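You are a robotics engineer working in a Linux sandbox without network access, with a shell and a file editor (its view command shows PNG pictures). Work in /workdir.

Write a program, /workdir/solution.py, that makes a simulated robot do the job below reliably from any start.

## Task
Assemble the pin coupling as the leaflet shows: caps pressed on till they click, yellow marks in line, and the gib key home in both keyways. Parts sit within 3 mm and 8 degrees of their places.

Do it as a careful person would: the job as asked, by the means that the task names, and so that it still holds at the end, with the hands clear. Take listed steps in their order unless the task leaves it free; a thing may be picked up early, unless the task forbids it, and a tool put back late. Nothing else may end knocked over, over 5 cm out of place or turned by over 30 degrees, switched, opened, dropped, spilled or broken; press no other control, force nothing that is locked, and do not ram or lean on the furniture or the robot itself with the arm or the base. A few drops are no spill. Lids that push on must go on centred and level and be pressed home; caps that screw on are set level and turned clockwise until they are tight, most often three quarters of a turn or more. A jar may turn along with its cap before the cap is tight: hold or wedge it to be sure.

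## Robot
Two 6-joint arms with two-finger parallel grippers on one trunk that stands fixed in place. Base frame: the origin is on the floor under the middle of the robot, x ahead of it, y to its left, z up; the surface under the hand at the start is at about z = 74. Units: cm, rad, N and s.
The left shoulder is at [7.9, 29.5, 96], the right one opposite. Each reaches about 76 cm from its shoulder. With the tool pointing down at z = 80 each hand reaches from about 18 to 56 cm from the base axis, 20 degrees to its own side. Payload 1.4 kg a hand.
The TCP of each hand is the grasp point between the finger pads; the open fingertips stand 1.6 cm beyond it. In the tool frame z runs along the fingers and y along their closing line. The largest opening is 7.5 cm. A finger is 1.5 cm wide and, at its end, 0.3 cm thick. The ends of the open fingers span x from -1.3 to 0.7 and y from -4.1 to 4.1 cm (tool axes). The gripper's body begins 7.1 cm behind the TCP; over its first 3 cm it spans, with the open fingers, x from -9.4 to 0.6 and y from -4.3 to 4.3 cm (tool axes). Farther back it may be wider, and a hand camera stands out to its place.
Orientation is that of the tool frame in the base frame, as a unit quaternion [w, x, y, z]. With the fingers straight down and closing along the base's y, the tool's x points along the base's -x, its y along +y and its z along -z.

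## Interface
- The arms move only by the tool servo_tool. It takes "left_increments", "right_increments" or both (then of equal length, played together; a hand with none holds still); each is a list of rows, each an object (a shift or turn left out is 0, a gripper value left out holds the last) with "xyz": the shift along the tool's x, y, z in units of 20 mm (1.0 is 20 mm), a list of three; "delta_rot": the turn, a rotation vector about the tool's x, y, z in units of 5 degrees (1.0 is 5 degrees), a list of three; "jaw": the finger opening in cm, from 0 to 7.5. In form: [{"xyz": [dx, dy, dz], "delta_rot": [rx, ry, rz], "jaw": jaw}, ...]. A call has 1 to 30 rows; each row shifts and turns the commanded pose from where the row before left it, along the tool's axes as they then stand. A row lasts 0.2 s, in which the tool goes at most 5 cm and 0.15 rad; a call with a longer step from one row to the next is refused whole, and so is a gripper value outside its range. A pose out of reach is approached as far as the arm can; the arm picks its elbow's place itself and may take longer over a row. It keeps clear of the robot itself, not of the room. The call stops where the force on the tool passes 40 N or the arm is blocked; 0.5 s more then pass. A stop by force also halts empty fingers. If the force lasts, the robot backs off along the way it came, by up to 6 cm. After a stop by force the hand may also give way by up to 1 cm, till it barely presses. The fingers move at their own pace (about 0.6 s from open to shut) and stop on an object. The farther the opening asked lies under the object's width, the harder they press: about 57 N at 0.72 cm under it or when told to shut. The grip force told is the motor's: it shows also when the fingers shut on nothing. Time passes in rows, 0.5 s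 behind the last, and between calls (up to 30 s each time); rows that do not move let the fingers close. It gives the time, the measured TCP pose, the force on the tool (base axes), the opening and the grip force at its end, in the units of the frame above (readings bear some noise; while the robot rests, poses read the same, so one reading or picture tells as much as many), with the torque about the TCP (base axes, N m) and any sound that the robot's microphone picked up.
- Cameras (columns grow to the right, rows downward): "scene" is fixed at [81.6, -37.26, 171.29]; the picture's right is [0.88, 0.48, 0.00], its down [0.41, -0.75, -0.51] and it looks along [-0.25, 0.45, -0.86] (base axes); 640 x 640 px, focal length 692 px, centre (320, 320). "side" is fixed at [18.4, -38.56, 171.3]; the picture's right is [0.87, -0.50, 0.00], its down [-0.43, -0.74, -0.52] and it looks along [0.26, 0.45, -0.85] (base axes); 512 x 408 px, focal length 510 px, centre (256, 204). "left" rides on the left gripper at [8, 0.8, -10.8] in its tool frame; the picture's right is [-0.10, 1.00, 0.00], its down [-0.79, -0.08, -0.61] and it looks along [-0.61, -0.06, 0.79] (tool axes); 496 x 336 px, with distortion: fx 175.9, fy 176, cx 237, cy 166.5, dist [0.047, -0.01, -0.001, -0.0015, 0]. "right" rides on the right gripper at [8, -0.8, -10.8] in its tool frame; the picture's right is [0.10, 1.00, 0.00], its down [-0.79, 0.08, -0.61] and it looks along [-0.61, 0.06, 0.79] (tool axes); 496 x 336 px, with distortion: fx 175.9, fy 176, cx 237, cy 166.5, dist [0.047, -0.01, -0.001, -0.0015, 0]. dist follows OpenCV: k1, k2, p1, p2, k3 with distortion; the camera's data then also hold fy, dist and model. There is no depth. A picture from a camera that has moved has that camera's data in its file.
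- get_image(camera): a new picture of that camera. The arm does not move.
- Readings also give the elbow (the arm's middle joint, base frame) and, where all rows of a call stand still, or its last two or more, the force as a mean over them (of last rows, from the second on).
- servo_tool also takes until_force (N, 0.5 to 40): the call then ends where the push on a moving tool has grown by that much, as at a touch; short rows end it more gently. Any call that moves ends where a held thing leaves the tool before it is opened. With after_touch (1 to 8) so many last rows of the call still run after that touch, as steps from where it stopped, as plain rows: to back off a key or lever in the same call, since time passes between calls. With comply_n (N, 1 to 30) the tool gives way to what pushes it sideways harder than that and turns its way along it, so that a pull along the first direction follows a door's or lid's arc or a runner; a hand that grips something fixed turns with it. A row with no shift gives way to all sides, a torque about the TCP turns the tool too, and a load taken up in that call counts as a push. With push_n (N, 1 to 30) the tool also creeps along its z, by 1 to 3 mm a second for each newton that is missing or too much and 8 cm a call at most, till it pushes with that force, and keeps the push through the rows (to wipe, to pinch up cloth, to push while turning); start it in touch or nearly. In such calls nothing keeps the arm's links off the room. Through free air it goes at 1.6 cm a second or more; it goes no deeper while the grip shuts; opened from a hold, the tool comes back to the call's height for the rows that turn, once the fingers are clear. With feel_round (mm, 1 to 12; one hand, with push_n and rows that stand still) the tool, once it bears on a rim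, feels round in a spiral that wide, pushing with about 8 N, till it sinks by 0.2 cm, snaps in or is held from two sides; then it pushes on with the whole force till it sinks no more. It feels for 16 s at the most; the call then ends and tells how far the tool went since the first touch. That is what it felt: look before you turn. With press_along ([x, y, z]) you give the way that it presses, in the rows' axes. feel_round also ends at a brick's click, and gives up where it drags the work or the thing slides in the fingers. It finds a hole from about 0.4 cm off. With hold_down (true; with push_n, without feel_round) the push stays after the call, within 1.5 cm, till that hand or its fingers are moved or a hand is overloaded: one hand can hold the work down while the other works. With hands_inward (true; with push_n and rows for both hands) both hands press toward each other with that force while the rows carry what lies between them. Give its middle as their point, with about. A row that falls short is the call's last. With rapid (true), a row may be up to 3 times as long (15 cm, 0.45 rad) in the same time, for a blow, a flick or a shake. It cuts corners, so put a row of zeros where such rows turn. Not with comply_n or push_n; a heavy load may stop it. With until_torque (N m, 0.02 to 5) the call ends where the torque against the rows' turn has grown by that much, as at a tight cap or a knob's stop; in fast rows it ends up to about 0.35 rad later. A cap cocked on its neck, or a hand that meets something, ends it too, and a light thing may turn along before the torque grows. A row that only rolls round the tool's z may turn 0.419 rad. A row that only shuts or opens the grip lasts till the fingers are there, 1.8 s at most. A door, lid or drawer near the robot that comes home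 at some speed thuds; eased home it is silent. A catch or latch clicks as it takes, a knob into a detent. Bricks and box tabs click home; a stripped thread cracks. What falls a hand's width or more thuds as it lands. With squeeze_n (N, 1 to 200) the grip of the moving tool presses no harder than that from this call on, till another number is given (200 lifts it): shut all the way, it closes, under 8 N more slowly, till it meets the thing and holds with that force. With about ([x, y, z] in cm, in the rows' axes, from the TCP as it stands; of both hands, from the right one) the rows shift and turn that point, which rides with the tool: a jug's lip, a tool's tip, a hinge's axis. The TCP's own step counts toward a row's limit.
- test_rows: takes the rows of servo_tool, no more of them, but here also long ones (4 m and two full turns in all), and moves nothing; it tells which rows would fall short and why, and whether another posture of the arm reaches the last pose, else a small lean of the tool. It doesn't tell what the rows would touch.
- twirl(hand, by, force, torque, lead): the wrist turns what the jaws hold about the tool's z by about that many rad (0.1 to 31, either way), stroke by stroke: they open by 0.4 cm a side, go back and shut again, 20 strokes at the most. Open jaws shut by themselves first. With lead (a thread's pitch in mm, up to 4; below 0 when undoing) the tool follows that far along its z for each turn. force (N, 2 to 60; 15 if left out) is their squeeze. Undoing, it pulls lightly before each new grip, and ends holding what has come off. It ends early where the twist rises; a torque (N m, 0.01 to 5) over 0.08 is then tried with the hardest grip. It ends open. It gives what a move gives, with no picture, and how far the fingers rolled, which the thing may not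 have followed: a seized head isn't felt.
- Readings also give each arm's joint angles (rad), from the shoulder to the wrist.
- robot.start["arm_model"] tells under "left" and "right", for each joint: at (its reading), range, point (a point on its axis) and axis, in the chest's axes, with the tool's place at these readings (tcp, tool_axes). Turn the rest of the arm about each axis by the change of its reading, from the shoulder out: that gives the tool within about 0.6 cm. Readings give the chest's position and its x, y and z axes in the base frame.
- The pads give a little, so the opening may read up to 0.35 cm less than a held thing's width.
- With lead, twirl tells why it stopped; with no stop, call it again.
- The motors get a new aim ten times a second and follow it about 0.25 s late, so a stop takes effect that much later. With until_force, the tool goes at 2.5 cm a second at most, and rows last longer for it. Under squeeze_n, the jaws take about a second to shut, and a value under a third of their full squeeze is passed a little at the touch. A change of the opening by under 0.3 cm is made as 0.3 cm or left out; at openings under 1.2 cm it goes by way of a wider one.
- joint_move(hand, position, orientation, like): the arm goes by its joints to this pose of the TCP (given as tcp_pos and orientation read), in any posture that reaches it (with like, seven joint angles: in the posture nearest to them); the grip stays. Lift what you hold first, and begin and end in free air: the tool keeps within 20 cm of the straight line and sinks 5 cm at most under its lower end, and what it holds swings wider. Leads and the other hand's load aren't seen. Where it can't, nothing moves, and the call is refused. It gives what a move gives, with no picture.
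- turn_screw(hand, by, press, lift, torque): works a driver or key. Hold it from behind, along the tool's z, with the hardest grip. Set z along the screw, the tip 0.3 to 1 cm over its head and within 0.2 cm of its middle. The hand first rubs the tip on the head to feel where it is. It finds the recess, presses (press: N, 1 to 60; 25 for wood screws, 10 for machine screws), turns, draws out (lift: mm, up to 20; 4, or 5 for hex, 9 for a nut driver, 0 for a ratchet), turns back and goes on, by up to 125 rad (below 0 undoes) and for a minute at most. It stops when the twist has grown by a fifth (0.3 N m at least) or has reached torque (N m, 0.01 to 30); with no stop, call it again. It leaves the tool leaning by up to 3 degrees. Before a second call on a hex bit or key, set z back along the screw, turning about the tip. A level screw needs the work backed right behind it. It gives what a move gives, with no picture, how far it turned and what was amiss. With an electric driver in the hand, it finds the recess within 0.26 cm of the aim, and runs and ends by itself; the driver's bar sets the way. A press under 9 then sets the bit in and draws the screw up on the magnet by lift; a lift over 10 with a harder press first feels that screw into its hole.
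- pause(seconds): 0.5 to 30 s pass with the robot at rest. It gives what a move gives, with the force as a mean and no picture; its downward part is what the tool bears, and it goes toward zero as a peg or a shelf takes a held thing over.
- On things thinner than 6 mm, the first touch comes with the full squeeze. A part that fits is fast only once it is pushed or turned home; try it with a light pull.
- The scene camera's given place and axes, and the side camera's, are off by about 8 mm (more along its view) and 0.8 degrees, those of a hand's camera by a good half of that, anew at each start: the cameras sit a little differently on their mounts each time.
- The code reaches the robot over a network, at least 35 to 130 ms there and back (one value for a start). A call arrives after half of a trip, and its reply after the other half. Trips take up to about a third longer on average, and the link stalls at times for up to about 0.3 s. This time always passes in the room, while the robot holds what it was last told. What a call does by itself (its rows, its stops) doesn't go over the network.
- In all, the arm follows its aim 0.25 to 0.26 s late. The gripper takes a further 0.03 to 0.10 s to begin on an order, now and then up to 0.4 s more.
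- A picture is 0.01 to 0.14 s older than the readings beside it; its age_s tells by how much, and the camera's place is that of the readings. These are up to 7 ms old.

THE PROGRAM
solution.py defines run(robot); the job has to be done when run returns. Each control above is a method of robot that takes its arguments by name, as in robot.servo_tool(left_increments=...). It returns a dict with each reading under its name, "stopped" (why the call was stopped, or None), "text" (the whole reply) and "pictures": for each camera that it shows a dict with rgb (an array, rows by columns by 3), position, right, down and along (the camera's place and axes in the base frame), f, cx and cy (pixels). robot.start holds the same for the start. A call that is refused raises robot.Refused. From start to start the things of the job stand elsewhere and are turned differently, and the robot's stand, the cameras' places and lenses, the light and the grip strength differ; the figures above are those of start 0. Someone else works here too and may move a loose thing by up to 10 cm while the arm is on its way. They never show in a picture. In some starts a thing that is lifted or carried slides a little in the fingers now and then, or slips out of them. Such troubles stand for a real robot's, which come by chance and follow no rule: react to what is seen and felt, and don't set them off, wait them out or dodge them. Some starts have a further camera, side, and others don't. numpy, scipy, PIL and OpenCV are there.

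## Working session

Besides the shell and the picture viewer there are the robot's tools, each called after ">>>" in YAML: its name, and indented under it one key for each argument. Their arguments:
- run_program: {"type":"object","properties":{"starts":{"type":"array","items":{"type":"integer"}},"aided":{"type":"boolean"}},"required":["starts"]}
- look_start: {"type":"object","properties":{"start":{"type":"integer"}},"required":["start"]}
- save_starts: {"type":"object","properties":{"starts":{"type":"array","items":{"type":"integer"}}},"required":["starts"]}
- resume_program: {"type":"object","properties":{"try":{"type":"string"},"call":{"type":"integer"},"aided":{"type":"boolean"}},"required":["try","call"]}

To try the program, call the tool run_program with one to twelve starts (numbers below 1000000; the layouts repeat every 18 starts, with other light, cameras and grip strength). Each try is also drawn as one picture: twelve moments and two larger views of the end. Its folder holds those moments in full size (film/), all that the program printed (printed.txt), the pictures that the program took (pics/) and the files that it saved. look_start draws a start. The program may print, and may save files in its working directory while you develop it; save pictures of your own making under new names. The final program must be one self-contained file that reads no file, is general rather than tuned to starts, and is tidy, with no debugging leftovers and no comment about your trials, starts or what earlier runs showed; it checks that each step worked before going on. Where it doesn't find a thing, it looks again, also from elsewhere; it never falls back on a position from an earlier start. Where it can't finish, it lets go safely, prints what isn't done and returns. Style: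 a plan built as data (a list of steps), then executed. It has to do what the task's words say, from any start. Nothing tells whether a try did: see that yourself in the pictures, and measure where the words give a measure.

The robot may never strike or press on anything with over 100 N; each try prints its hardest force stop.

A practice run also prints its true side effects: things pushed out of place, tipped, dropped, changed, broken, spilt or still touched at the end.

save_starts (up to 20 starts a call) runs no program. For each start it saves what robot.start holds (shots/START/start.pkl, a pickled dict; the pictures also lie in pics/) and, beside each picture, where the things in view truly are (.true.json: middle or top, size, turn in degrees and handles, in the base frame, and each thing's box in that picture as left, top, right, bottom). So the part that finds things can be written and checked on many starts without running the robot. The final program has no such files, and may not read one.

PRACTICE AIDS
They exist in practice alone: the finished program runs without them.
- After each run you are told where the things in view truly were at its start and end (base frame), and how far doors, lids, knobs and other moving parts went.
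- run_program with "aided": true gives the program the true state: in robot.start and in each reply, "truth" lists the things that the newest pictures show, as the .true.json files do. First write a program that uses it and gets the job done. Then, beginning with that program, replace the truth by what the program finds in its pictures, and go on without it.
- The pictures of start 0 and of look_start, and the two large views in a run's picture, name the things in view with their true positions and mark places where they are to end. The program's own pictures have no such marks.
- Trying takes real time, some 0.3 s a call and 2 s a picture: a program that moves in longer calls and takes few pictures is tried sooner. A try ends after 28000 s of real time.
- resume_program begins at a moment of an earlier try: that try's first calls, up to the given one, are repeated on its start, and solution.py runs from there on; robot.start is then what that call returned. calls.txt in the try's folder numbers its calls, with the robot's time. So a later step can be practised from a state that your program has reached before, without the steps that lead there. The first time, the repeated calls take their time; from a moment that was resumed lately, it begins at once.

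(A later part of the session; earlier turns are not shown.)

```bash
cd /workdir; cat p/60_belief.py p/70_scene.py
```

```text
# ---------------------------------------------------------------- what is known, and how well

class Belief:
    """The joint covariance of the errors of all frames."""

    def __init__(self):
        self.P, self.members, self.stamp = np.zeros((0, 0)), [], 0

    def add(self, member, spread):
        member.at = len(self.P) + np.arange(len(spread))
        self.P = block_diag(self.P, spread)
        self.members.append(member)

    def drop(self, member):
        self.members.remove(member)
        self.P = np.delete(np.delete(self.P, member.at, 0), member.at, 1)
        for other in self.members:
            if other.at[0] > member.at[0]:
                other.at = other.at - len(member.at)

    def loosen(self, at, spread, keep=1.0):
        self.P[at] *= np.reshape(keep, (-1, 1))
        self.P[:, at] *= keep
        self.P[np.ix_(at, at)] += spread

    def recast(self, at, A):
        """These errors are A times all the errors from now on."""
        self.P[at] = A @ self.P
        self.P[:, at] = self.P @ A.T

    def absorb(self, A, H, g):
        """Learns that H A errors = g, where H is the information."""
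        PA = self.P @ A.T
        gain = PA @ np.linalg.inv(np.eye(len(H)) + H @ A @ PA)
        self.P -= gain @ H @ PA.T
        self.P = (self.P + self.P.T) / 2
        errors = gain @ g
        for member in self.members:
            member.correct(errors[member.at])
        self.stamp += 1


class Frame:
    """A pose in a parent frame, or in the base frame if there is none."""

    def __init__(self, belief, local, spread, parent=None):
        self.belief, self.local, self.parent, self.stamp = belief, local, parent, None
        belief.add(self, spread)

    @property
    def T(self):
        if self.stamp != self.belief.stamp:
            self.world, self.stamp = self.locate(), self.belief.stamp
        return self.world

    def locate(self):
        return self.parent.T @ self.local if self.parent else self.local

    def correct(self, errors):
        self.local = self.local @ twist(errors)

    def rates(self):
        """The twist in the base frame that each error gives this frame."""
        J = self.parent.rates() if self.parent else np.zeros((6, len(self.belief.P)))
        J[:, self.at] += adjoint(self.T)
        return J

    def rates_from(self, other):
        """The same in its own frame, as seen from another."""
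        return adjoint(inv(self.T)) @ (self.rates() - (other.rates() if other else 0))

    def doubt(self, other=None):
        A = self.rates_from(other)
        return A @ self.belief.P @ A.T

    def attach(self, parent):
        """From now on it moves with that parent."""
        self.belief.recast(self.at, self.rates_from(parent))
        self.local, self.parent = inv(parent.T) @ self.T if parent else self.T, parent

    def copy(self):
        """A frame that stays where this one is now."""
        twin = Frame(self.belief, self.T, np.zeros((6, 6)))
        self.belief.recast(twin.at, self.rates_from(None))
        return twin

    def loosen(self, spread):
        self.belief.loosen(self.at, spread)

    def rebase(self, V):
        """The pose V in this frame is the frame from now on."""
        self.belief.recast(self.at, adjoint(inv(V)) @ np.eye(len(self.belief.P))[self.at])
        self.local = self.local @ V
        self.belief.stamp += 1

    def reset(self, local, spread, parent=None):
        """Forgets what was known of it."""
        self.belief.loosen(self.at, spread, 0.0)
        self.local, self.parent = local, parent
        self.belief.stamp += 1


class Thing(Frame):
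    def __init__(self, belief, kind, local, spread, parent=None):
        super().__init__(belief, local, spread, parent)
        self.kind, self.state, self.merit = kind, "loose" if kind.holds else "fixed", 0.0
        self.turn_known = kind is not SHAFT
        self.depth = 0.0     # how far it has to be lifted to come free

    @property
    def middle(self):
        return carry(self.T, self.kind.shape.middle)


DRIFT = np.radians([0.1, 0.12, 0.15, 0.25, 0.25, 0.25])     # how far each joint strays from the model with posture
JITTER = np.radians([0.11, 0.06, 0.06, 0.09, 0.08, 0.08])   # and from one move to the next
PLAY = np.radians([0.11, 0, 0, 0, 0, 0])                    # how far its link trails its reading


class Hand(Frame):
    """The true tool frame of one arm. Its errors: 6 joint offsets, 4 sags and 6 passing joint errors."""

    def __init__(self, belief, name, reply):
        super().__init__(belief, None, np.diag(np.r_[np.radians([2] * 6 + [1.2] * 4), DRIFT] ** 2))
        self.name, self.side = name, SIDES[name]
        self.errors, self.play, self.finger_looks = np.zeros(16), np.zeros(6), 0
        self.held, self.hold = None, None
        self.read(reply)
        self.idle = self.force     # what the force reads while nothing pushes on the hand
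        self.camera = Frame(belief, mount_of(self.side), spread_of(0.3, 0.3, 0.3, 0.45, 0.45, 0.45), self)

    def read(self, reply):
        w, x, y, z = reply[self.name + "_orientation"]
        tool = pose(reply[self.name + "_tcp_pos"], Rotation.from_quat([x, y, z, w]).as_matrix())
        self.q, self.width = angles_of(self.side, tool), reply[self.name + "_grip_width"]
        self.force, self.squeeze = np.array(reply[self.name + "_ft_force"]), reply[self.name + "_finger_force"]
        self.shares = self.shares_at(self.q)
        self.belief.stamp += 1

    def shares_at(self, q):
        """How each of the arm's errors adds to each joint's angle."""
        tool, places, axes = chain(self.side, q)
        rates = sag_rates(places, axes, tool, self.held.kind.mass if self.held else 0.0)
        return np.c_[np.eye(6), np.eye(6)[:, 1:5] * rates, np.eye(6)]

    @property
    def true_q(self):
        return self.q + self.shares @ self.errors - self.play

    def locate(self):
        tool, self.places, self.axes = chain(self.side, self.true_q)
        return tool

    def correct(self, errors):
        self.errors = self.errors + errors

    def rates(self):
        self.locate()
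        J = np.zeros((6, len(self.belief.P)))
        J[:, self.at] = np.r_[np.cross(self.places, self.axes).T, self.axes.T] @ self.shares
        return J

    def stir(self, travel, strain=1.0):
        """After a move in which the joints went that far, the passing errors are known less well."""
        keep = 0.97 * math.exp(-norm(travel) / 0.6)
        self.errors[10:] *= keep
        self.belief.loosen(self.at[10:], np.diag((1 - keep ** 2) * DRIFT ** 2 + (strain * JITTER) ** 2), keep)
        self.belief.stamp += 1

    def reading_for(self, q):
        """What the joints read, but for their play, when they truly stand at q."""
        return q - self.shares_at(q - self.shares @ self.errors) @ self.errors

    def leeway_at(self, q):
        """How far from their limits the joints read when they truly stand at q."""
        return leeway(q - self.shares @ self.errors)

    @property
    def shape(self):
        return gripper(round(self.width, 2))

    def grips(self, hold):
        return 0.7 * hold.width - 0.2 < self.width < hold.width + 0.3

    def balls(self, q=None):
        """The balls round the arm at true joint angles, and round where its readings then put it."""
        q = self.true_q if q is None else q
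        return np.array([arm_balls(self.side, q), arm_balls(self.side, q - self.shares @ self.errors)])

    def allow_slip(self, shift, angle):
        """The held part may have slid and turned between the pads."""
        self.held.loosen(self.slip_spread(shift, angle))

    def slip_spread(self, shift, angle):
        pads = inv(self.held.local) @ pose(carry(self.held.local, self.hold.pinch))
        return spread_in(pads, spread_of(shift, 0.1 * shift, shift, 0.1 * angle, angle, 0.1 * angle))


def arm_balls(side, q):
    """Balls that take in an arm: x, y, z and radius."""
    tool, places, _ = chain(side, q)
    links = [(places[1], places[2], 4.5), (places[2], places[3], 5.5), (places[3], places[4], 5.0),
             (places[4], carry(tool, (-4.4, 0, -7)), 5.5)]
    balls = [np.r_[a + (b - a) * s, r] for a, b, r in links for s in np.linspace(0, 1, int(norm(b - a) / 4) + 2)]
    hand = [(-1.5, 0, -2, 3.8), (-4.4, 4, -6.5, 4.5), (-4.4, -4, -6.5, 4.5), (3.5, 0, -12, 1.8), (8.4, 0, -11.8, 2.5)]
    return np.array(balls + [np.r_[carry(tool, b[:3]), b[3]] for b in hand])


def arm_shape(side, q):
    """An arm's links up to the wrist, roughly, in the base frame."""
    places = chain(side, q)[1]
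    star = 5.0 * np.vstack([np.eye(3), -np.eye(3), unit(block((-1, 1), (-1, 1), (-1, 1)).corners)])
    return Shape(*[Hull(np.vstack([a + star, b + star])) for a, b in zip(places[1:4], places[2:5])])


# ---------------------------------------------------------------- the scene

FAIR_RATE, GOOD_RATE, MOST_SURPRISE = 0.23, 0.35, 30
SLIP = (0.4, 7)     # how far a part may slide and turn in the fingers
POOR_MERIT, DOUBTFUL_MERIT, GOOD_MERIT, CLEAR_MERIT, FAIR_MERIT, SURE_MERIT = 0.6, 0.75, 1.0, 1.15, 1.25, 1.7


class Scene:
    """The things and the hands, kept up to date from pictures."""

    def __init__(self, robot):
        self.robot, self.belief, self.things, self.table_colours = robot, Belief(), [], {}
        self.ends = (-56.0, 56.0)     # how far the table is known to go to the right and to the left
        self.bare = np.zeros((0, 3))  # points at which the table's top was seen
        self.lost = []                # and near which parts went missing
        self.hands = {name: Hand(self.belief, name, robot.start) for name in SIDES}
        self.cameras = {name: hand.camera for name, hand in self.hands.items()}
        for name, picture in robot.start["pictures"].items():
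            if name not in self.cameras:
                axes = Rotation.from_matrix(np.c_[picture["right"], picture["down"], picture["along"]])
                self.cameras[name] = Frame(self.belief, pose(picture["position"], axes.as_matrix()),
                                           spread_of(0.7, 0.7, 1.3, 0.7, 0.7, 0.7))

    def all(self, *kinds):
        return [thing for thing in self.things if thing.kind in kinds]

    def lacks(self, kinds):
        return [kind for kind in kinds if sum(thing.merit > FAIR_MERIT for thing in self.all(kind)) < kind.count]

    def add(self, kind, local, spread, parent=None):
        self.things.append(Thing(self.belief, kind, local, spread, parent))
        return self.things[-1]

    def on(self, thing):
        return [other for other in self.things if other.parent is thing]

    def forget(self, thing):
        for other in self.on(thing):
            other.attach(None)
        self.things.remove(thing)
        self.belief.drop(thing)

    def racks_under(self, thing):
        return [rack for rack in self.all(*RACKS) if rack.kind.shape.distance(carry(inv(rack.T), [thing.T[:3, 3]]))[0] < 0.5]

    def lose(self, thing):
        """Forgets a part that isn't where it was, with the rack that it stood in and all that is on that."""
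        racks = set(self.racks_under(thing))
        self.lost.append(np.r_[thing.middle[:2], TABLE + 1])
        for other in [other for other in self.things if other is thing or racks & set(self.racks_under(other))]:
            self.forget(other)

    def ground_at(self, point):
        """The height of the fixed things' top at a point."""
        heights = [TABLE]
        for thing in self.all(*FIXTURES):
            over = carry(inv(thing.T), [[*point[:2], TABLE + 50]])
            for solid in thing.kind.shape.solids:
                near, far = solid.span(over, -Z[None], 0)
                heights += [TABLE + 50 - near[0]] * bool(far[0] > near[0])
        return max(heights)

    def grounds(self, view, uv, height):
        """The heights of the surfaces on which a thing may stand whose middle, that high over them, shows there."""
        levels = TABLE + np.array([0, PLATE_TOP, 1.17, 2.0, FLANGE_TOP])
        return [z for z in levels if any(abs(self.ground_at(p) - z) < 0.15 for p in view.on_plane(uv + disc(3, 3), z + height))]

    def placed(self, but=None):
        return [(thing.kind.shape, thing.T) for thing in self.things if thing is not but]

    def picture(self, camera, picture=None, keep=False):
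        """Takes a picture. One to keep gets a frame of its own, which stays when the hand moves on."""
        frame = self.cameras[camera]
        view = View(picture or self.robot.get_image(camera=camera)["pictures"][camera], frame.copy() if keep else frame)
        shapes = [(hand.shape, hand.T) for hand in self.hands.values()]
        shapes += [(arm_shape(hand.side, hand.true_q), pose()) for name, hand in self.hands.items() if name != camera]
        view.robot = [(shape, inv(view.frame.T) @ T) for shape, T in shapes]
        view.balance(view.paint(shapes + self.placed(), 4), self.table_colours.get(camera))
        self.table_colours[camera] = view.table_colour
        return view

    def blockers(self, view, shape, T, but=None):
        return view.before(shape, T, self.placed(but) + view.robot_shapes())

    def sight(self, view, thing, most_surprise=MOST_SURPRISE):
        """Fits a thing in a picture and learns from the fit if it is sound."""
        shape, A = thing.kind.shape, thing.rates_from(view.frame)
        fit = view.fit(shape, thing.T, A @ self.belief.P @ A.T, self.blockers(view, shape, thing.T, thing))
        if fit and fit.rate > (GOOD_RATE if fit.loose else FAIR_RATE) and fit.surprise < most_surprise:
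            self.belief.absorb(A, fit.H, fit.g)
            view.seen[thing] = fit
        return view.seen.get(thing)

    def sight_fingers(self, view, hand):
        A = hand.rates_from(view.frame)
        fit = view.fit(hand.shape, hand.T, A @ self.belief.P @ A.T, [])
        if fit and fit.rate > GOOD_RATE:
            self.belief.absorb(A, fit.H, fit.g)
            hand.finger_looks += 1

    def has_slipped(self, view, hand):
        """Whether the held part fits a picture clearly better away from where it was."""
        thing, shape = hand.held, hand.held.kind.shape
        blockers, spread = self.blockers(view, shape, thing.T, thing), thing.doubt(view.frame)
        stayed, slid = (view.fit(shape, thing.T, spread + more, blockers) for more in (0, hand.slip_spread(*SLIP)))
        if not stayed or not slid or slid.rate < GOOD_RATE:
            return False
        if view.frame is hand.camera:
            return slid.rate > stayed.rate + 0.12 or (stayed.surprise > 20 and slid.rate > stayed.rate + 0.03)
        return slid.rate > stayed.rate + 0.22

    def near(self, point, reach):
        return [thing for thing in self.things if thing.kind.holds and norm(thing.middle - point) < reach]

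    def look(self, camera, *wanted, keep=False):
        """Takes a picture and learns from the large things in it and from the wanted ones."""
        view, hand = self.picture(camera, keep=keep), self.hands.get(camera)
        if hand and not hand.held and hand.width > 1.2 and hand.finger_looks < 16:
            self.sight_fingers(view, hand)
        for holder in self.hands.values():
            if holder.held and (holder is hand or holder.held in wanted) and self.has_slipped(view, holder):
                holder.allow_slip(*SLIP)
        for thing in dict.fromkeys(self.all(BASE) + self.all(UPPER, *FIXTURES) + list(wanted)):
            if view.shows(view.pixels(carry(thing.T, thing.kind.shape.corners))).any():
                self.sight(view, thing)
        return view
```

```bash
cd /workdir; cat p/80_motion.py p/88_work.py
```

```text
# ---------------------------------------------------------------- moving

TAKE_UP = rad(0.03)       # a joint's play is taken up for a move longer than this
LEAST_TURN = rad(1.2)     # the wrist's friction swallows a smaller turn
STIFFNESS = 13.0          # N for each cm that the hand is pushed up from its aim
TOUCH_FORCE = 8.0


class Trouble(Exception):
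    """A step didn't go as it should."""


class GiveUp(Exception):
    """A step can't be done."""


def rows_through(poses):
    """The rows of servo_tool that lead from the first of some poses through the others."""
    rows = []
    for a, b in zip(poses, poses[1:]):
        step = twist_of(inv(a) @ b)
        n = math.ceil(max(norm(step[:3]) / 4.8, norm(step[3:]) / 0.145, 0.1))
        rows += [{"xyz": (turn(-i * step[3:] / n) @ step[:3] / n / 2).tolist(),
                  "delta_rot": (np.degrees(step[3:]) / n / 5).tolist()} for i in range(n)]
    return rows


def trailing(play, readings):
    """The joints' play after they have gone through some readings."""
    for step in np.diff(readings, axis=0):
        play = np.clip(play + step, -PLAY, PLAY)
    return play


def steadied(hand, T, point):
    """A tool pose with the hand's present turn if that is too near to mend; a point in its frame keeps its place."""
    R = hand.T[:3, :3]
    return T if norm(turn_of(R.T @ T[:3, :3])) > LEAST_TURN else pose(carry(T, point) - R @ point, R)


class Motion:
    """Moves the hands to true poses, making up for the arms' errors and play."""

    def __init__(self, robot, scene):
        self.robot, self.scene, self.clicks = robot, scene, 0

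    def other(self, hand):
        return next(other for other in self.scene.hands.values() if other is not hand)

    def call(self, hand, rows, **options):
        """Plays some rows and takes in the readings. Returns whether it went unstopped."""
        before = hand.q
        try:
            reply = self.robot.servo_tool(**{hand.name + "_increments": rows}, **options)
        except self.robot.Refused as refusal:
            raise Trouble(f"a move was refused: {refusal}") from None
        for each in self.scene.hands.values():
            each.read(reply)
        self.clicks += any(sound in str(reply.get("heard")) for sound in ("snap", "click"))
        hand.play = trailing(hand.play, [before, hand.q])
        hand.stir(hand.q - before, 3 if reply["stopped"] or "push_n" in options else 1)
        if hand.held and not hand.grips(hand.hold):
            self.scene.lose(hand.held)
            name, hand.held = hand.held.kind.name, None
            raise Trouble(f"the {name} left the fingers")
        return not reply["stopped"]

    def play(self, hand, way, jaw=None, **options):
        """Takes a hand through true joint angles. Returns whether it got there."""
        readings, q, play, first_play = [hand.q], hand.true_q, hand.play, hand.play
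        for target in way:
            play, q = np.where(abs(target - q) > TAKE_UP, np.sign(target - q) * PLAY, play), target
            readings.append(hand.reading_for(target) + play)
        rows = rows_through([chain(hand.side, reading)[0] for reading in readings])
        if jaw is not None:
            rows[0]["jaw"] = float(min(jaw, 7.5))
        if not all(self.call(hand, rows[at:at + 30], **options) for at in range(0, len(rows), 30)):
            return False
        hand.play = trailing(first_play, readings[:-1] + [hand.q])
        self.scene.belief.stamp += 1
        return norm((chain(hand.side, way[-1])[0] - hand.T)[:3, 3]) < 1.5

    def jaw(self, hand, width, **options):
        self.call(hand, [{"jaw": float(min(width, 7.5))}], **options)

    def line(self, hand, *poses, step=1.0, **options):
        """Goes straight from pose to pose."""
        way = [q for a, b in zip((hand.T, *poses), poses) for q in straight(hand.side, a, b, step)]
        if min(hand.leeway_at(q) for q in way) < -0.08:
            raise Trouble(f"the {hand.name} hand can't reach that far")
        return self.play(hand, way, **options)

    def lower(self, hand, T, force, step=0.3, up=Z):
        """Goes level to over a pose and then down to it, unless it touches something first."""
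        return self.line(hand, shifted(T, up * (up @ (hand.T - T)[:3, 3])), T, step=step, until_force=force)

    def rise(self, hand, free, height, up=Z):
        """Draws the hand straight up until it is free, and on to a height; a load on it swallows part of a lift."""
        clear, goal = shifted(hand.T, free * up), hover_of(hand, hand.T, height)
        for _ in range(3):
            self.line(hand, *[clear] * bool(hand.T[2, 3] < clear[2, 3]), goal, step=0.7)
            if hand.T[2, 3] > goal[2, 3] - 0.5:
                return

    def press(self, hand, force, up, **options):
        """Pushes down with a force and takes the load off again."""
        self.call(hand, [{"xyz": [0, 0, 0]}] * 5, push_n=force, press_along=(-up @ hand.T[:3, :3]).tolist(), **options)
        load = (hand.force - hand.idle) @ up
        if load > 4:
            self.line(hand, shifted(hand.T, (load - 2) / STIFFNESS * up))

    def travel(self, hand, T, then=None, jaw=None):
        """Goes to a pose by a clear way. The other hand makes room there, and at the pose that comes then."""
        other, needed = self.other(hand), balls_at(hand, T, T if then is None else then)
        for attempt, care in enumerate((1.0, 1.0, 0.5, 0.1)):
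            if attempt or balls_gap(other.balls(), needed) < ARM_GAP:
                if not self.park(other, needed, 5.0 * attempt) or attempt > 2:
                    self.park(hand)
                    self.park(other, needed, 5.0 * attempt)
            way = find_way(Room(self.scene), hand, other, T, max(hand.width, jaw or 0), care)
            if way and self.play(hand, way, jaw):
                return
            needed = np.concatenate([needed, hand.balls()], axis=1)
        raise Trouble(f"no way for the {hand.name} hand")

    def park(self, hand, needed=None, spare=0.0):
        """Draws a hand back, so far that the balls that the other arm needs are free, if it can with some to spare."""
        room = Room(self.scene)
        parks = [(math.inf if needed is None else balls_gap(balls_at(hand, T), needed) - ARM_GAP, T)
                 for T in parks_of(hand.side) if room.hand_gap(T, hand.width) > 1]
        for care, (gap, T) in product(CARES, sorted(parks, key=lambda park: max(spare - park[0], 0))):
            if gap > 0 and norm((hand.T - T)[:3, 3]) < 2:
                return True
            way = gap > 0 and find_way(room, hand, self.other(hand), T, hand.width, care)
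            if way:
                return self.play(hand, way)
        return False

    def park_both(self):
        """Returns whether both hands are drawn back."""
        left, right = self.scene.hands.values()
        return (self.park(left) & self.park(right)) or (self.park(left) & self.park(right))


# ---------------------------------------------------------------- taking parts and putting them in

LINED_UP = 0.1        # how far beside its seat a part may stand before it is pushed in
HOME = 0.25           # and how far from its place when it is in
PRESS_FORCE = 12.0
TRIES = 12


def centred(hold, grip):
    """A part's pose in the tool frame once the pads have squared and centred it."""
    R = turn(np.cross(grip[:3, 2], unit(grip[:3, 2] * (1, 0, 1)))) @ grip[:3, :3]
    if hold in KEY.holds:
        face = R[:, abs(R[1]).argmax()]
        R = turn(np.cross(face, np.sign(face[1]) * Y)) @ R
    return pose(carry(grip, hold.pinch) * (1, 0, 1) - R @ hold.pinch, R)


def offset(thing, seat):
    """Where a part's foot stands in a seat's frame."""
    return carry(inv(seat.T), thing.T[:3, 3])


def turn_in(thing, seat):
    return azimuth((inv(seat.T) @ thing.T)[:3, 0])


def has_caught(thing, seat):
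    return is_upright(thing.T) and offset(thing, seat)[2] < seat.bite and norm(offset(thing, seat)[:2]) < 0.4


def is_aligned(thing, seat):
    return has_caught(thing, seat) and not (thing.kind.keyed and abs(turn_in(thing, seat)) > rad(6))


class Worker:
    def __init__(self, robot):
        self.scene = Scene(robot)
        self.motion = Motion(robot, self.scene)
        self.lookout = Lookout(self.scene, self.motion)

    # ---- taking

    def reach_for(self, thing, stance):
        """Brings the open fingers round a part, looking at it on the way."""
        hand, motion = stance.hand, self.motion

        def tool(height=0.0):
            return steadied(hand, shifted(stance.tool(thing.T), height * Z), Z)

        motion.travel(hand, hover_of(hand, tool(), stance.lift), tool(), max(stance.opening, stance.grip.hold.width + 2))
        self.lookout.confirm(hand, thing, 0.6)
        motion.line(hand, hover_of(hand, tool(), stance.lift - 0.6), jaw=stance.opening)
        self.lookout.confirm(hand, thing)
        for height in (0.3, 0.0, 0.0, 0.0):
            motion.lower(hand, tool(height), TOUCH_FORCE + 6, step=0.5)
            self.scene.look(hand.name, thing)
            if norm((hand.T - tool())[:3, 3]) < 0.15:
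                break
        if not thing.depth and 0 < fingertips(tool()) - carry(thing.T, thing.kind.shape.corners)[:, 2].min() < 0.2:
            motion.lower(hand, tool(-0.8), TOUCH_FORCE - 2, step=0.15)
        return norm((hand.T - tool())[:3, 3]) < 0.6

    def grasp(self, thing, stance):
        hand, hold, kind = stance.hand, stance.grip.hold, thing.kind
        if self.reach_for(thing, stance):
            hand.idle = hand.force
            self.motion.jaw(hand, 0, squeeze_n=kind.squeeze)
        if not hand.grips(hold):
            self.motion.jaw(hand, stance.opening)
            self.motion.rise(hand, 1.0, stance.lift)
            self.scene.lose(thing)
            raise Trouble(f"the fingers missed the {kind.name}")
        thing.rebase(stance.variant)
        spin = 0.5 + deg(math.sqrt(thing.doubt(hand)[5, 5])) * (kind is not KEY)
        thing.reset(centred(hold, inv(hand.T) @ thing.T), spread_of(0.02, 0.02, 0.02, 0.3, 0.3, spin), hand)
        hand.held, hand.hold, thing.state = thing, hold, "held"
        hand.allow_slip(0.08, 1.5)

    # ---- putting in

    def observe(self, hand, seat, thing):
        """Looks at a part and its seat with the hand's own camera and, at a seat with a rim, with the other's."""
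        if hand.held:
            hand.allow_slip(0.015, 0.3)
        stack = [seat.parent] + self.scene.on(seat.parent) * (seat.parent.kind is PIN) if seat.parent else []
        return [self.scene.look(watcher.name, *stack, thing) for watcher in [hand] + [self.motion.other(hand)] * bool(seat.rims)]

    def line_up(self, hand, seat, tool, rim):
        """Comes down to just over a rim, looking after each step."""
        for height in [1.0] * bool(norm(offset(hand.held, seat)[:2]) > 0.4) + [0.55, 0.5, 0.45]:
            self.motion.line(hand, tool(rim + height), until_force=TOUCH_FORCE + 6)
            self.observe(hand, seat, hand.held)
            if height < 1 and norm(offset(hand.held, seat)[:2]) < LINED_UP:
                break

    def push(self, hand, seat, force, **options):
        self.motion.press(hand, force, seat.T[:3, 2], **options)
        hand.allow_slip(0.05, 1)
        self.observe(hand, seat, hand.held)

    def insert(self, hand, seat, tool, feel):
        """Lowers the held part into a seat, feeling round on a rim if asked to. Returns whether it has caught."""
        thing = hand.held
        for rim in seat.rims:
            self.line_up(hand, seat, tool, rim)
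        hand.idle = hand.force
        for force in (TOUCH_FORCE, TOUCH_FORCE + 5):
            self.motion.lower(hand, tool(-1.0), force, up=seat.over(1)[:3, 3] - seat.T[:3, 3])
            hand.allow_slip(0.05, 1)
            self.observe(hand, seat, thing)
            if (thing.T - seat.T)[2, 3] < min(seat.rims, default=0.1) + 0.15:
                break
        if feel and seat.rims and not has_caught(thing, seat):
            self.push(hand, seat, PRESS_FORCE, feel_round=3)
        return has_caught(thing, seat) or not seat.rims

    def press_home(self, hand, seat):
        clicks, force = self.motion.clicks, max(seat.force, PRESS_FORCE)
        for more in (0, 5) if seat.force or (seat.rims and offset(hand.held, seat)[2] > HOME / 2) else ():
            self.push(hand, seat, force + more)
            if self.motion.clicks > clicks if seat.clicks else offset(hand.held, seat)[2] < HOME / 2:
                break

    def put(self, hand, seat):
        """Takes the held part to a seat and leaves it there."""
        thing, motion, pushes = hand.held, self.motion, 0

        def tool(height):
            return steadied(hand, seat.over(height) @ stance.variant @ inv(thing.local), thing.local[:3, 3])

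        for _ in range(5):
            stances = (Planner(self.scene, thing, care).put(hand, Grip(hand.hold, thing.local), seat) for care in CARES)
            stance = next(filter(None, stances), None)
            if not stance:
                raise Trouble(f"no room to put the {thing.kind.name} in as it is held")
            motion.travel(hand, hover_of(hand, tool(0), stance.lift), tool(0))
            if seat.rims:
                self.lookout.watch(hand, tool(min(seat.rims)), tool(0))
            self.observe(hand, seat, thing)
            if norm(twist_of(inv(stance.grip.local) @ thing.local) * (1, 1, 1, 3, 3, 0)) > 0.5:
                continue
            if self.insert(hand, seat, tool, feel=pushes > 0):
                self.press_home(hand, seat)
                return self.let_go(hand, seat, stance)
            pushes += 1
            height = offset(thing, seat)[2]
            motion.rise(hand, seat.depth + 0.4 - height, max(stance.lift - height, 1.0))
        raise Trouble(f"the {thing.kind.name} doesn't go in")

    def let_go(self, hand, seat, stance):
        """Opens the fingers, lifts them clear and looks whether the part has stayed."""
        thing = hand.held
        place = replace(seat, local=seat.local @ spun(turn_in(thing, seat)))
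        hand.held, thing.state = None, "loose"
        self.settle(thing, place, 0.0)
        if seat.parent and seat.parent.kind is PIN:
            seat.parent.loosen(spread_of(0.01, 0.01, 0, PIN.wobble, PIN.wobble, 0))
        self.motion.jaw(hand, stance.opening)
        self.motion.rise(hand, 1.0, stance.lift)
        closer = ([self.scene.look(viewer.name, thing)] for viewer in self.lookout.circle(thing.middle))
        merit = 0.0
        for views in chained([self.observe(hand, seat, thing)], islice(closer, 2)):
            merit = self.judge(Search(self.scene, views), thing, place)
            if merit > CLEAR_MERIT:
                break
        if merit < DOUBTFUL_MERIT:
            self.scene.lose(thing)
            raise Trouble(f"the {thing.kind.name} hasn't stayed in its place")
        if thing.kind is SHAFT and is_upright(thing.T):
            self.lookout.find_keyway(thing)

    def settle(self, thing, place, height):
        """Takes a part to be at rest at a height over a place."""
        spread = level_spread(place.T, 0.03 if place.rims else 0.3, 2, thing.kind.wobble, 0.12)
        thing.reset(place.local @ pose(height * Z), spread, place.parent)
        thing.depth = max(place.depth - height, 0.0)

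    def judge(self, search, thing, place):
        """How well some pictures bear out a part in its place, or else higher up or turned; it is taken to be there."""
        merit = search.worth(thing)[0]
        others = [(height, 0) for height in np.arange(0.4, place.depth + 0.1, 0.2) if merit < SURE_MERIT]
        others += [(0, quarter * math.pi / 2) for quarter in (1, 2, 3) if thing.kind.mark]
        rival, height, angle = max([(0, 0, 0)] + [(search.joint_merit(thing.kind, place.over(height) @ spun(angle), but=thing), height, angle)
                                                  for height, angle in others])
        if rival > max(merit + 0.15, CLEAR_MERIT):
            self.settle(thing, replace(place, local=place.local @ spun(angle)), height)
            return rival
        return merit

    def set_down(self, hand):
        """Stands or lays the held part where there is room for it."""
        planner, grip = Planner(self.scene, hand.held), Grip(hand.hold, hand.held.local)
        for places in (planner.stands, planner.beds):
            for place in places():
                if planner.put(hand, grip, place):
                    return self.put(hand, place)
        raise Trouble(f"no place for the {hand.held.kind.name}")

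    # ---- whole steps

    def choose(self, kind, seat):
        """The loose part of a kind that is easiest to bring to a seat, and its route."""
        parts = [thing for thing in self.scene.all(kind) if thing.state == "loose"]
        parts.sort(key=lambda thing: (thing.merit < FAIR_MERIT, not is_upright(thing.T), norm(thing.middle - seat.T[:3, 3])))
        for care, thing in product(CARES, parts):
            if not thing.turn_known and is_upright(thing.T):
                self.lookout.find_keyway(thing)
            route = Planner(self.scene, thing, care).route(seat)
            if route.pick:
                return thing, route
        return None, None

    def bring(self, thing, route):
        stance = route.pick
        self.grasp(thing, stance)
        self.motion.rise(stance.hand, thing.depth + 0.4, thing.depth + 2, thing.T[:3, 2] if thing.depth else Z)
        self.scene.look(stance.hand.name, thing)
        self.put(stance.hand, route.seat)

    def press_again(self, thing, seat):
        """Grips a part that has caught in its seat anew and presses it on."""
        planner = Planner(self.scene, thing, 0.5)
        stance = next((pick for pick in planner.picks(thing.T, thing.depth) if planner.put(pick.hand, pick.grip, seat)), None)
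        if not stance:
            raise Trouble(f"no room to press the {thing.kind.name} on")
        self.grasp(thing, stance)
        self.press_home(stance.hand, replace(seat, force=max(seat.force, PRESS_FORCE)))
        self.let_go(stance.hand, seat, replace(stance, lift=max(stance.lift, seat.depth + 1.2)))

    def free_hands(self):
        for hand in self.scene.hands.values():
            if hand.held:
                self.set_down(hand)

    def fit_part(self, kind, seat):
        """Brings a part of a kind home in a seat and returns it."""
        clicks, presses, swings = self.motion.clicks, 0, [0.0, 0.5, -0.5]
        for _ in range(TRIES):
            try:
                self.free_hands()
                self.lookout.seek_lost()
                thing = next((thing for thing in self.scene.all(kind) if is_aligned(thing, seat)), None)
                if thing:
                    if norm(offset(thing, seat)) < HOME and (not seat.clicks or self.motion.clicks > clicks or presses > 1):
                        thing.state = "seated"
                        return thing
                    presses += 1
                    self.press_again(thing, seat)
                    continue
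                thing, route = self.choose(kind, seat)
                if thing:
                    self.bring(thing, route)
                elif swings:
                    self.lookout.survey(swings.pop(0))
                else:
                    raise GiveUp(f"no {kind.name} can be found or reached")
            except Trouble as trouble:
                print(trouble)
        raise GiveUp(f"the {kind.name} could not be put in")

    def stand_down(self):
        """Lets go of what is held, over the table if there is no better place, and draws both hands back."""
        for action in (self.free_hands, self.free_hands, self.lay_down, self.motion.park_both):
            try:
                action()
            except Trouble as trouble:
                print(trouble)

    def lay_down(self):
        for hand in self.scene.hands.values():
            if hand.held:
                self.motion.lower(hand, shifted(hand.T, (TABLE - fingertips(hand.T)) * Z), TOUCH_FORCE, step=0.5)
                self.scene.forget(hand.held)
                hand.held = None
                self.motion.jaw(hand, hand.width + 1.5)
                self.motion.rise(hand, 4.0, 6.0)
```

```bash
cd /workdir; cat p/72_search.py p/84_lookout.py p/90_plan.py
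```

```text
# ---------------------------------------------------------------- finding things

TURNS = np.radians(np.arange(0, 360, 4))


def resting(kind, middle, tilt, yaw, ground):
    """The pose of a thing at rest on the ground with its middle over that point."""
    R = turn(yaw * Z) @ turn(tilt * Y)
    return pose(np.r_[(middle - R @ kind.shape.middle)[:2], ground - (kind.shape.corners @ R[2]).min()], R)


def level_spread(T, shift, yaw, lean=0.15, rise=0.015):
    """The spread, in the frame T, of a thing that may be shifted and turned on a level ground."""
    return spread_in(pose(R=T[:3, :3].T), spread_of(shift, shift, rise, lean, lean, yaw))


@dataclass(eq=False)
class Seat:
    """A place for a part: a pose in a parent frame."""
    parent: Frame
    local: np.ndarray
    rims: tuple = ()       # how high over its place the part is at each rim that it passes on its way in
    bite: float = 0.0      # and when it has caught, so that it may be pressed
    force: float = 0.0     # with which it has to be pressed home
    clicks: bool = False

    @property
    def T(self):
        return self.parent.T @ self.local if self.parent else self.local

    @property
    def depth(self):
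        return max(self.rims, default=0.0)

    def over(self, height):
        return self.T @ pose(height * Z) if self.rims else shifted(self.T, height * Z)


def sockets_for(scene, kind, but=None):
    """The free places in the racks where such a part can stand."""
    seats = [Seat(rack, pose((x, 0, z)), (depth,), depth - 0.3)
             for rack in scene.all(*RACKS) for x, z, depth, names in rack.kind.sockets if kind.name in names]
    return [seat for seat in seats if set(scene.near(carry(seat.T, kind.shape.middle), 1.5)) <= {but}]


def keyway_scores(view, shaft, blockers):
    """For each of the TURNS of a shaft that was fitted in a picture, how much of its keyway then shows."""
    T = view.seen[shaft].seen
    T = T @ spun(-azimuth(T[:3, 0]))
    plain, scores = view.outline(PLAIN_SHAFT, T, blockers, 0.7), np.zeros(len(TURNS))
    top = plain.points[:, 2] > 6.1
    for i, angle in enumerate(TURNS if top.sum() >= 8 else ()):
        line = view.outline(KEYWAY, T @ spun(angle), blockers, 0.8)
        if len(line.uv):
            own = ((cdist(line.uv, plain.uv) > 1.5) | (abs(line.normals @ plain.normals.T) < 0.8)).all(1)
            scores[i] = 0.8 * (view.support(line) - 0.25) @ (own * np.where(line.points[:, 2] > 6.19, 1, 0.1))
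        rim, gap = view.support(plain)[top], unit(plain.points[top, :2]) @ spun(angle)[:2, 1] > 0.955
        scores[i] += 0.7 * (rim.mean() - rim[gap]).sum()
    return scores


class Search:
    """Finds what is missing from the scene in some pictures."""

    def __init__(self, scene, views):
        self.scene, self.views, self.masks = scene, views, {}

    def unexplained(self, view):
        """How surely each pixel shows something that isn't known yet."""
        if self.masks.get(view, (None,))[0] != self.scene.belief.stamp:
            known = view.paint(self.scene.placed() + view.robot_shapes(), 2)
            self.masks[view] = self.scene.belief.stamp, view.colours["any"] * ~known
        return self.masks[view][1]

    def spots(self, view, thinnest, thickest):
        """The middles of unexplained patches on the table whose half widths lie in a range."""
        mask = (self.unexplained(view) > 0.5).astype(np.uint8)
        _, labels, stats, _ = cv2.connectedComponentsWithStats(1 - mask, connectivity=4)
        depth = cv2.distanceTransform(mask | (stats[labels, 4] < 300), cv2.DIST_L2, 5)
        depth = cv2.GaussianBlur(depth, (0, 0), 0.8)
        uv = np.argwhere((depth >= cv2.dilate(depth, np.ones((7, 7)))) & (depth > 1))[:, ::-1]
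        found, around = [], np.linspace(0, 2 * math.pi, 24, endpoint=False)
        for u, v in sorted(uv, key=lambda at: -depth[at[1], at[0]]):
            p = view.on_plane((u, v), TABLE + 1)[0]
            half = depth[v, u] / view.scale(p)
            rim = (u, v) + (2 * depth[v, u] + 3) * np.c_[np.cos(around), np.sin(around)]
            if (15 < p[0] < 90 and abs(p[1]) < 70 and thinnest < half < thickest
                    and view.read(view.colours["any"], rim).min() < 0.3
                    and all(math.hypot(u - a, v - b) > 2.5 * depth[b, a] for a, b in found)):
                found.append((u, v))
                yield np.array([u, v], float), half

    def merit(self, view, kind, T, but=None):
        """How well a picture bears out such a thing at T, from about 0 to 2, and how much that counts."""
        shape = kind.shape
        blockers = self.scene.blockers(view, shape, T, but)
        line, core = view.outline(shape, T, blockers, 2.0), carry(T, shape.core)
        core = view.pixels(core[view.sees(core, blockers)])
        if len(line.uv) < 8 or len(core) < 15:
            return 0.0, 0.0
        fill = (ramp(view.read(view.colours["any"], core).mean(), 0.1, 0.7)
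                * ramp(view.read(view.colours[kind.colour], core).mean(), 0.05, 0.35))
        hull = cv2.convexHull(view.pixels(carry(T, shape.corners)).astype(np.float32))[:, 0]
        rim = np.vstack([hull + s * (np.roll(hull, 1, 0) - hull) for s in (0.17, 0.5, 0.83)])
        lengths = np.tile(norm(np.roll(hull, 1, 0) - hull, axis=1), 3)
        out = np.tile(unit(hull - np.roll(hull, 1, 0))[:, ::-1] * (1, -1), (3, 1))
        halo = view.read(self.unexplained(view), rim + 3 * out) @ lengths / lengths.sum()
        merit = view.agreement(line, blur=0.6) + fill - halo
        if kind.mark and view.sees(carry(T, [kind.mark]), blockers)[0]:
            merit += 0.5 * (view.read(view.colours["tan"], view.pixels(carry(T, kind.mark) + np.c_[disc(0.3, 0.3), np.zeros(5)])).max() - 1)
        return merit, line.share ** 2 * min(view.scale(T[:3, 3]) / 6, 2) ** 2

    def joint_merit(self, kind, T, source=None, but=None):
        """The mean merit in all pictures of a pose that was found in one of them."""
        merits = []
        for view in self.views:
            at = T
            if view is not source and view.shows(view.pixels(carry(T, kind.shape.middle))):
                line = view.outline(kind.shape, T, self.scene.blockers(view, kind.shape, T, but), 2.5)
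                if len(line.uv) >= 8:
                    spread = 2 * spread_in(inv(T) @ source.frame.T, source.frame.doubt(view.frame)) if source else 0
                    at = view.sweep(T, line, spread + spread_of(0.12, 0.12, 0.12, 0, 0, 0))[0]
            merits.append(self.merit(view, kind, at, but))
        merits, weights = np.array(merits).T
        return merits @ weights / (weights.sum() + 0.03)

    def guesses(self, view, kind, uv, tilts):
        """The poses of such a thing that suit a spot best, with their merits."""
        ranked = []
        for tilt in map(rad, tilts):
            height = carry(resting(kind, np.zeros(3), tilt, 0, 0), kind.shape.middle)[2]
            for ground in self.scene.grounds(view, uv, height) if kind.holds else [TABLE]:
                middle = view.on_plane(uv, ground + height)[0]
                for yaw in np.radians(np.arange(0, 360, 10 if kind.shape.radius > 4 else 20) if tilt or kind.mark or kind.sockets else [0]):
                    T = resting(kind, middle, tilt, yaw, ground)
                    line = view.outline(kind.shape, T, self.scene.blockers(view, kind.shape, T), 3.0)
                    if len(line.uv) >= 6:
                        T, score = view.sweep(T, line, level_spread(T, 0.25 * kind.shape.radius + 0.2, 0))
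                        ranked.append((score * line.share ** 0.3, tilt, T))
        ranked.sort(key=lambda entry: -entry[0])
        for _, tilt, T in ranked[:8 if kind.mark else 3]:
            spread = level_spread(T, 0.4, 6, *((6, 0.2) if tilt else ()))
            fit = view.fit(kind.shape, T, spread, self.scene.blockers(view, kind.shape, T))
            if fit:
                yield self.merit(view, kind, fit.seen)[0], fit.T, tilt

    def explain(self, view, uv, half, kinds):
        """Adds the thing that accounts best for a spot, if one does."""
        patch = uv + disc(math.ceil(half * view.scale(view.on_plane(uv, TABLE)[0])), 1)
        kinds = [kind for kind in kinds if view.read(view.colours[kind.colour], patch).mean() > 0.25]
        best = GOOD_MERIT, None, None, None
        for rests in (slice(0, 1), slice(1, None)):
            for kind in kinds if best[0] < SURE_MERIT else ():
                guesses = list(self.guesses(view, kind, uv, kind.rests[rests]))
                for merit, T, tilt in guesses:
                    if merit > max(GOOD_MERIT, max(guess[0] for guess in guesses) - 0.2):
                        best = max(best, (self.joint_merit(kind, T, view), kind, T, tilt), key=lambda entry: entry[0])
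        merit, kind, T, tilt = best
        if kind:
            self.admit(kind, T, level_spread(T, 1.5, 6, *((6, 0.2) if tilt else ())), merit, view)

    def admit(self, kind, T, spread, merit, source=None):
        thing = self.scene.add(kind, T, spread)
        thing.merit = merit
        for view in sorted(self.views, key=lambda other: other is not source):
            self.scene.sight(view, thing)
        return thing

    def find(self, kinds, thinnest, thickest):
        for view in self.views:
            for uv, half in list(self.spots(view, thinnest, thickest)):
                if self.scene.lacks(kinds) and view.read(self.unexplained(view), uv + disc(4, 1)).mean() > 0.1:
                    self.explain(view, uv, half, kinds)

    def find_table(self):
        """Finds the table's ends, and the leaflet as the place of its size where no picture shows the table."""
        grid = np.stack(np.meshgrid(np.arange(10, 110), np.arange(-90, 90), TABLE, indexing="ij"), -1)[:, :, 0]
        bare = np.zeros(grid.shape[:2], np.float32)
        for view in self.views:
            uv = view.pixels(grid)
            bare = np.maximum(bare, view.shows(uv) * (1 - view.read(view.colours["any"], uv)))
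        wide = grid[0, (bare > 0.8).sum(0) > 12, 1]
        self.scene.ends, self.scene.bare = (wide.min() + 1, wide.max() - 1), grid[bare > 0.8]
        x, y = np.mgrid[-30:31, -30:31].astype(np.float32)
        best = 0.5, None
        for yaw in np.radians(np.arange(0, 360, 3)):
            u, v = x * math.cos(yaw) + y * math.sin(yaw), abs(y * math.cos(yaw) - x * math.sin(yaw))
            under, around = (u > 0) & (u < 12) & (v < 21.2), (u > -3) & (u < 12) & (v < 24)
            around &= ~under
            match = cv2.filter2D(bare, -1, around / around.sum() - under / under.sum(), borderType=cv2.BORDER_CONSTANT)
            at = grid[np.unravel_index(match.argmax(), match.shape)]
            if match.max() > best[0] and at[:2] @ (math.cos(yaw), math.sin(yaw)) > 0:
                best = match.max(), pose(at, turn(yaw * Z))
        if best[1] is not None:
            self.admit(LEAFLET, best[1], level_spread(best[1], 1.5, 2), SURE_MERIT)

    def find_in_racks(self):
        """Looks for the things that can stand in the racks."""
        for kind in PARTS:
            for seat in sockets_for(self.scene, kind):
                if self.scene.lacks([kind]):
                    poses = [seat.T @ spun(rad(yaw)) for yaw in (range(0, 360, 15) if kind.keyed else [0])]
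                    merit, T = max(((self.joint_merit(kind, T), T) for T in poses), key=lambda entry: entry[0])
                    if merit > FAIR_MERIT:
                        self.admit(kind, T, level_spread(T, 0.25, 12, 2 if kind.keyed else 0.15, 0.03), merit).depth = seat.depth

    def worth(self, thing):
        """The mean merit of a known thing in the pictures, and how much that counts."""
        merits, weights = np.array([self.merit(view, thing.kind, view.seen[thing].seen if thing in view.seen else thing.T, thing)
                                    for view in self.views]).T
        return merits @ weights / (weights.sum() + 1e-6), weights.sum()

    def review(self, things):
        """Forgets those of some things that the pictures show not to be there."""
        for thing in things:
            merit, weight = self.worth(thing)
            if weight > 0.3 and merit < POOR_MERIT:
                self.scene.forget(thing)
                self.masks.clear()
            elif weight > 0.3:
                thing.merit = merit

    def find_all(self):
        self.review([thing for thing in self.scene.things if thing.state == "loose" or thing.kind in RACKS])
        self.find([BASE, UPPER], 2, 9)
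        if not self.scene.all(LEAFLET):
            self.find_table()
        self.find([PIN_RACK, WASHER_RACK, KEY_RACK], 1.3, 6)
        self.find_in_racks()
        self.find([SHAFT, CENTRING, PIN, BUFFER, CAP], 0.2, 2)


# ---------------------------------------------------------------- looking round

SURVEY = ((0, 0), (-10, 20), (10, 18), (8, 40), (-8, 40))     # from the lower half, to each hand's own side
WIDE = ((50, 27), (42, 30), (60, 25), (35, 34), (70, 24))     # a camera's dip in degrees and its distance
CLOSE = ((50, 16), (40, 18), (60, 17), (45, 21), (32, 24))
CAMERA_DIP = rad(52.4)     # of a hand's camera with the fingers straight down
SURE_RATE = 0.45


def way_of(bearing, dip):
    return np.array([math.cos(bearing) * math.cos(dip), math.sin(bearing) * math.cos(dip), -math.sin(dip)])


def looking_at(hand, point, bearing, dip, distance, over, aside):
    """The tool's pose whose camera sees a point along a bearing and dip, that far off the line to the fingers."""
    R = attitude(bearing + aside, CAMERA_DIP + over - dip)
    return pose(point - distance * way_of(bearing, dip) - R @ hand.camera.local[:3, 3], R)


def viewpoint(room, hand, point, bearing, ways):
    """A free pose from which a hand's camera sees a point along a bearing, or None."""
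    for aside, (dip, distance) in product(np.radians([0, 30, -30]), ways):
        T = looking_at(hand, point, bearing, rad(dip), distance, rad(20), aside)
        if hand.leeway_at(angles_of(hand.side, T)) > 0.08 and fingertips(T) > SAFE_HEIGHT and room.hand_gap(T, 7.5) > 2:
            return T
    return None


class Lookout:
    """Takes the cameras to where they see what is needed."""

    def __init__(self, scene, motion):
        self.scene, self.motion = scene, motion
        self.fixed = [name for name in scene.cameras if name not in scene.hands]

    def first_look(self):
        pictures = self.scene.robot.start["pictures"]
        views = [self.scene.picture(name, pictures[name]) for name in self.fixed + list(self.scene.hands) if name in pictures]
        Search(self.scene, views).find([BASE, UPPER], 2, 9)

    def go(self, hand, T):
        """Takes an empty hand to a viewpoint. Returns whether it got there."""
        if T is None or hand.held:
            return False
        try:
            self.motion.travel(hand, T, jaw=7.5)
        except Trouble:
            return False
        return True

    def search(self, stops, swing=0.0):
        """Looks at some points, each with a hand, and brings the scene up to date."""
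        scene, kept = self.scene, []
        scene.lost.clear()
        try:
            for hand, point in stops:
                if self.go(hand, viewpoint(Room(scene), hand, point, azimuth(point - root_of(hand.side)) + swing, WIDE)):
                    kept.append(scene.look(hand.name, *scene.near(point, 15), keep=True))
            self.motion.park_both()
            Search(scene, [scene.look(name, *scene.things) for name in self.fixed] + kept).find_all()
        finally:
            for view in kept:
                scene.belief.drop(view.frame)

    def survey(self, swing=0.0):
        x, y = self.scene.all(BASE)[0].T[:2, 3] if self.scene.all(BASE) else (50, 0)
        self.search([(hand, np.array([x + dx, y + dy * hand.side, TABLE + 2]))
                     for hand in self.scene.hands.values() for dx, dy in SURVEY], swing)

    def seek_lost(self):
        if self.scene.lost:
            self.search(list(product(self.scene.hands.values(), self.scene.lost)))

    def confirm(self, hand, thing, doubt=0.0):
        """Looks at a part that a hand has come to, and at what stands round it; all may be off by some doubt."""
        scene = self.scene
        near = [other for other in scene.near(thing.middle, 9) if other.state == "loose"]
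        for other in near + scene.racks_under(thing):
            if not other.parent:
                other.loosen(level_spread(other.T, doubt, 4 * doubt, 0, 0.1 * doubt))
        view = scene.look(hand.name, thing, *near)
        if thing not in view.seen or (view.seen[thing].rate < SURE_RATE and Search(scene, [view]).worth(thing)[0] < GOOD_MERIT):
            scene.lose(thing)
            raise Trouble(f"the {thing.kind.name} isn't where it was")
        return view

    def circle(self, point):
        """Brings a camera close to a point again and again, from sides as new as can be. Yields its hand."""
        room, taken = Room(self.scene), []
        places = [(hand, bearing, viewpoint(room, hand, point, bearing, CLOSE))
                  for hand in self.scene.hands.values() for bearing in np.radians(np.arange(0, 360, 30))]
        places = [place for place in places if place[2] is not None]

        def worth(place):
            hand, bearing, T = place
            return min([1.8] + [abs(wrap(bearing - other)) for other in taken]) - 0.01 * norm((T - hand.T)[:3, 3])

        while places:
            places.sort(key=worth)
            hand, bearing, T = places.pop()
            if self.go(hand, T):
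                taken.append(bearing)
                yield hand

    def find_keyway(self, shaft):
        """Looks at a standing shaft from several sides until its keyway shows clearly."""
        scores = np.zeros(len(TURNS))
        for hand in islice(self.circle(carry(shaft.T, (0, 0, 5.5))), 5):
            view = self.confirm(hand, shaft, 0.5)
            scores += keyway_scores(view, shaft, self.scene.blockers(view, SHAFT.shape, shaft.T, shaft))
            if scores.max() > scores[abs(wrap(TURNS - TURNS[scores.argmax()])) > rad(25)].max() + 6:
                break
        off = wrap(TURNS[scores.argmax()] - azimuth(shaft.T[:3, 0]))
        if not shaft.turn_known or abs(off) > rad(12):
            shaft.rebase(spun(off))
            shaft.loosen(spread_of(0, 0, 0, 0, 0, 5))
        shaft.turn_known = True

    def watch(self, hand, tool, then):
        """Brings the other hand's camera to where it sees the held part from another side, with the tool at a pose."""
        other, room, part = self.motion.other(hand), Room(self.scene), hand.held
        P, balls = tool @ part.local, balls_at(hand, hand.T, tool, then)
        point = carry(P, part.kind.shape.middle)
        ray = unit(point - (tool @ hand.camera.local)[:3, 3])
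        blockers = [(hand.shape, tool), (arm_shape(hand.side, angles_of(hand.side, tool)), pose())] + self.scene.placed(part)

        def worth(eye):
            points = carry(P, part.kind.shape.edges(carry(inv(P), eye), 0.25)[0])
            seen = np.ones(len(points), bool)
            for shape, T in blockers:
                if shape.may_hide(T, eye, point, part.kind.shape.radius):
                    seen &= ~shape.hides(carry(inv(T), points), carry(inv(T), eye), shape.slack)
            return seen.mean() * (1.05 - (unit(point - eye) @ ray) ** 2)

        ways = [(worth(point - 22 * way_of(bearing, dip)), bearing, dip)
                for bearing in np.radians(np.arange(0, 360, 15)) for dip in np.radians([20, 32, 45, 60])]
        options = sorted([(score / distance, bearing, dip, distance) for score, bearing, dip in ways
                          for distance in (17, 20, 24, 29, 35)], reverse=True)
        eye, (right, down, along) = other.camera.T[:3, 3], carry(inv(other.camera.T), point)
        blockers.append((other.shape, other.T))
        present = (abs(right) < along and -0.7 * along < down < 0.2 * along) * worth(eye) / norm(point - eye)
        for score, bearing, dip, distance in options:
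            if 0.7 * score <= present:
                return
            for over, aside in np.radians([(12, 35), (12, -35), (24, 0), (24, 25), (24, -25), (0, 42), (0, -42)]):
                T = looking_at(other, point, bearing, dip, distance, over, aside)
                if (other.leeway_at(angles_of(other.side, T)) > 0.08 and balls_gap(balls_at(other, T), balls) > ARM_GAP + 1
                        and fingertips(T) > SAFE_HEIGHT - 1 and room.hand_gap(T, other.width) > TRAVEL_GAP):
                    way = find_way(room, other, hand, T, other.width)
                    if way:
                        self.motion.play(other, way)
                        return
                    break


# ---------------------------------------------------------------- the plan

@dataclass
class Step:
    name: str
    kind: Kind
    on: str          # the step whose part carries it
    at: tuple        # its place in that part's frame
    rims: tuple      # the rest is as in Seat
    bite: float
    force: float = 0.0
    clicks: bool = False


PINS = list(enumerate(sorted(PIN_PLACES), 1))
PLAN = [
    Step("centring piece", CENTRING, "lower half", (0, 0, FLANGE_TOP - 0.6), (0.6,), 0.35),
    *[Step(f"pin {i}", PIN, "lower half", (*at, FLANGE_TOP - 1.3), (1.3,), 1.0) for i, at in PINS],
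    *[Step(f"washer {i}", WASHER, f"pin {i}", (0, 0, 1.8), (2.7,), 1.7) for i, _ in PINS],
    *[Step(f"buffer {i}", BUFFER, f"pin {i}", (0, 0, 2.2), (2.3,), 1.9, 20) for i, _ in PINS],
    *[Step(f"cap {i}", CAP, f"pin {i}", (0, 0, 3.9), (0.6,), 0.45, 25, clicks=True) for i, _ in PINS],
    Step("upper half", UPPER, "lower half", (0, 0, FLANGE_TOP + 1.0), (2.75, 1.5), 1.2),
    Step("shaft", SHAFT, "upper half", (0, 0, 0.6), (2.8,), 2.4),
    Step("gib key", KEY, "upper half", (0, 1.02, HUB_TOP - 2.5), (5.9, 2.5), 2.1, 20),
]


def find_base(worker):
    worker.lookout.first_look()
    for swing in (0.0, 0.5, -0.5):
        worker.lookout.survey(swing)
        if worker.scene.all(BASE):
            return worker.scene.all(BASE)[0]
    raise GiveUp("the lower half can't be found")


def carry_out(worker, step, done):
    seat = Seat(done[step.on], pose(step.at), step.rims, step.bite, step.force, step.clicks)
    done[step.name] = worker.fit_part(step.kind, seat)


def run(robot):
    worker, done = Worker(robot), {}
    try:
        done["lower half"] = find_base(worker)
        for step in PLAN:
            carry_out(worker, step, done)
    except GiveUp as reason:
        print(reason)
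    finally:
        worker.stand_down()
        left = [step.name for step in PLAN if step.name not in done]
        print("Not done: " + ", ".join(left) if left else "The coupling is assembled.")
```

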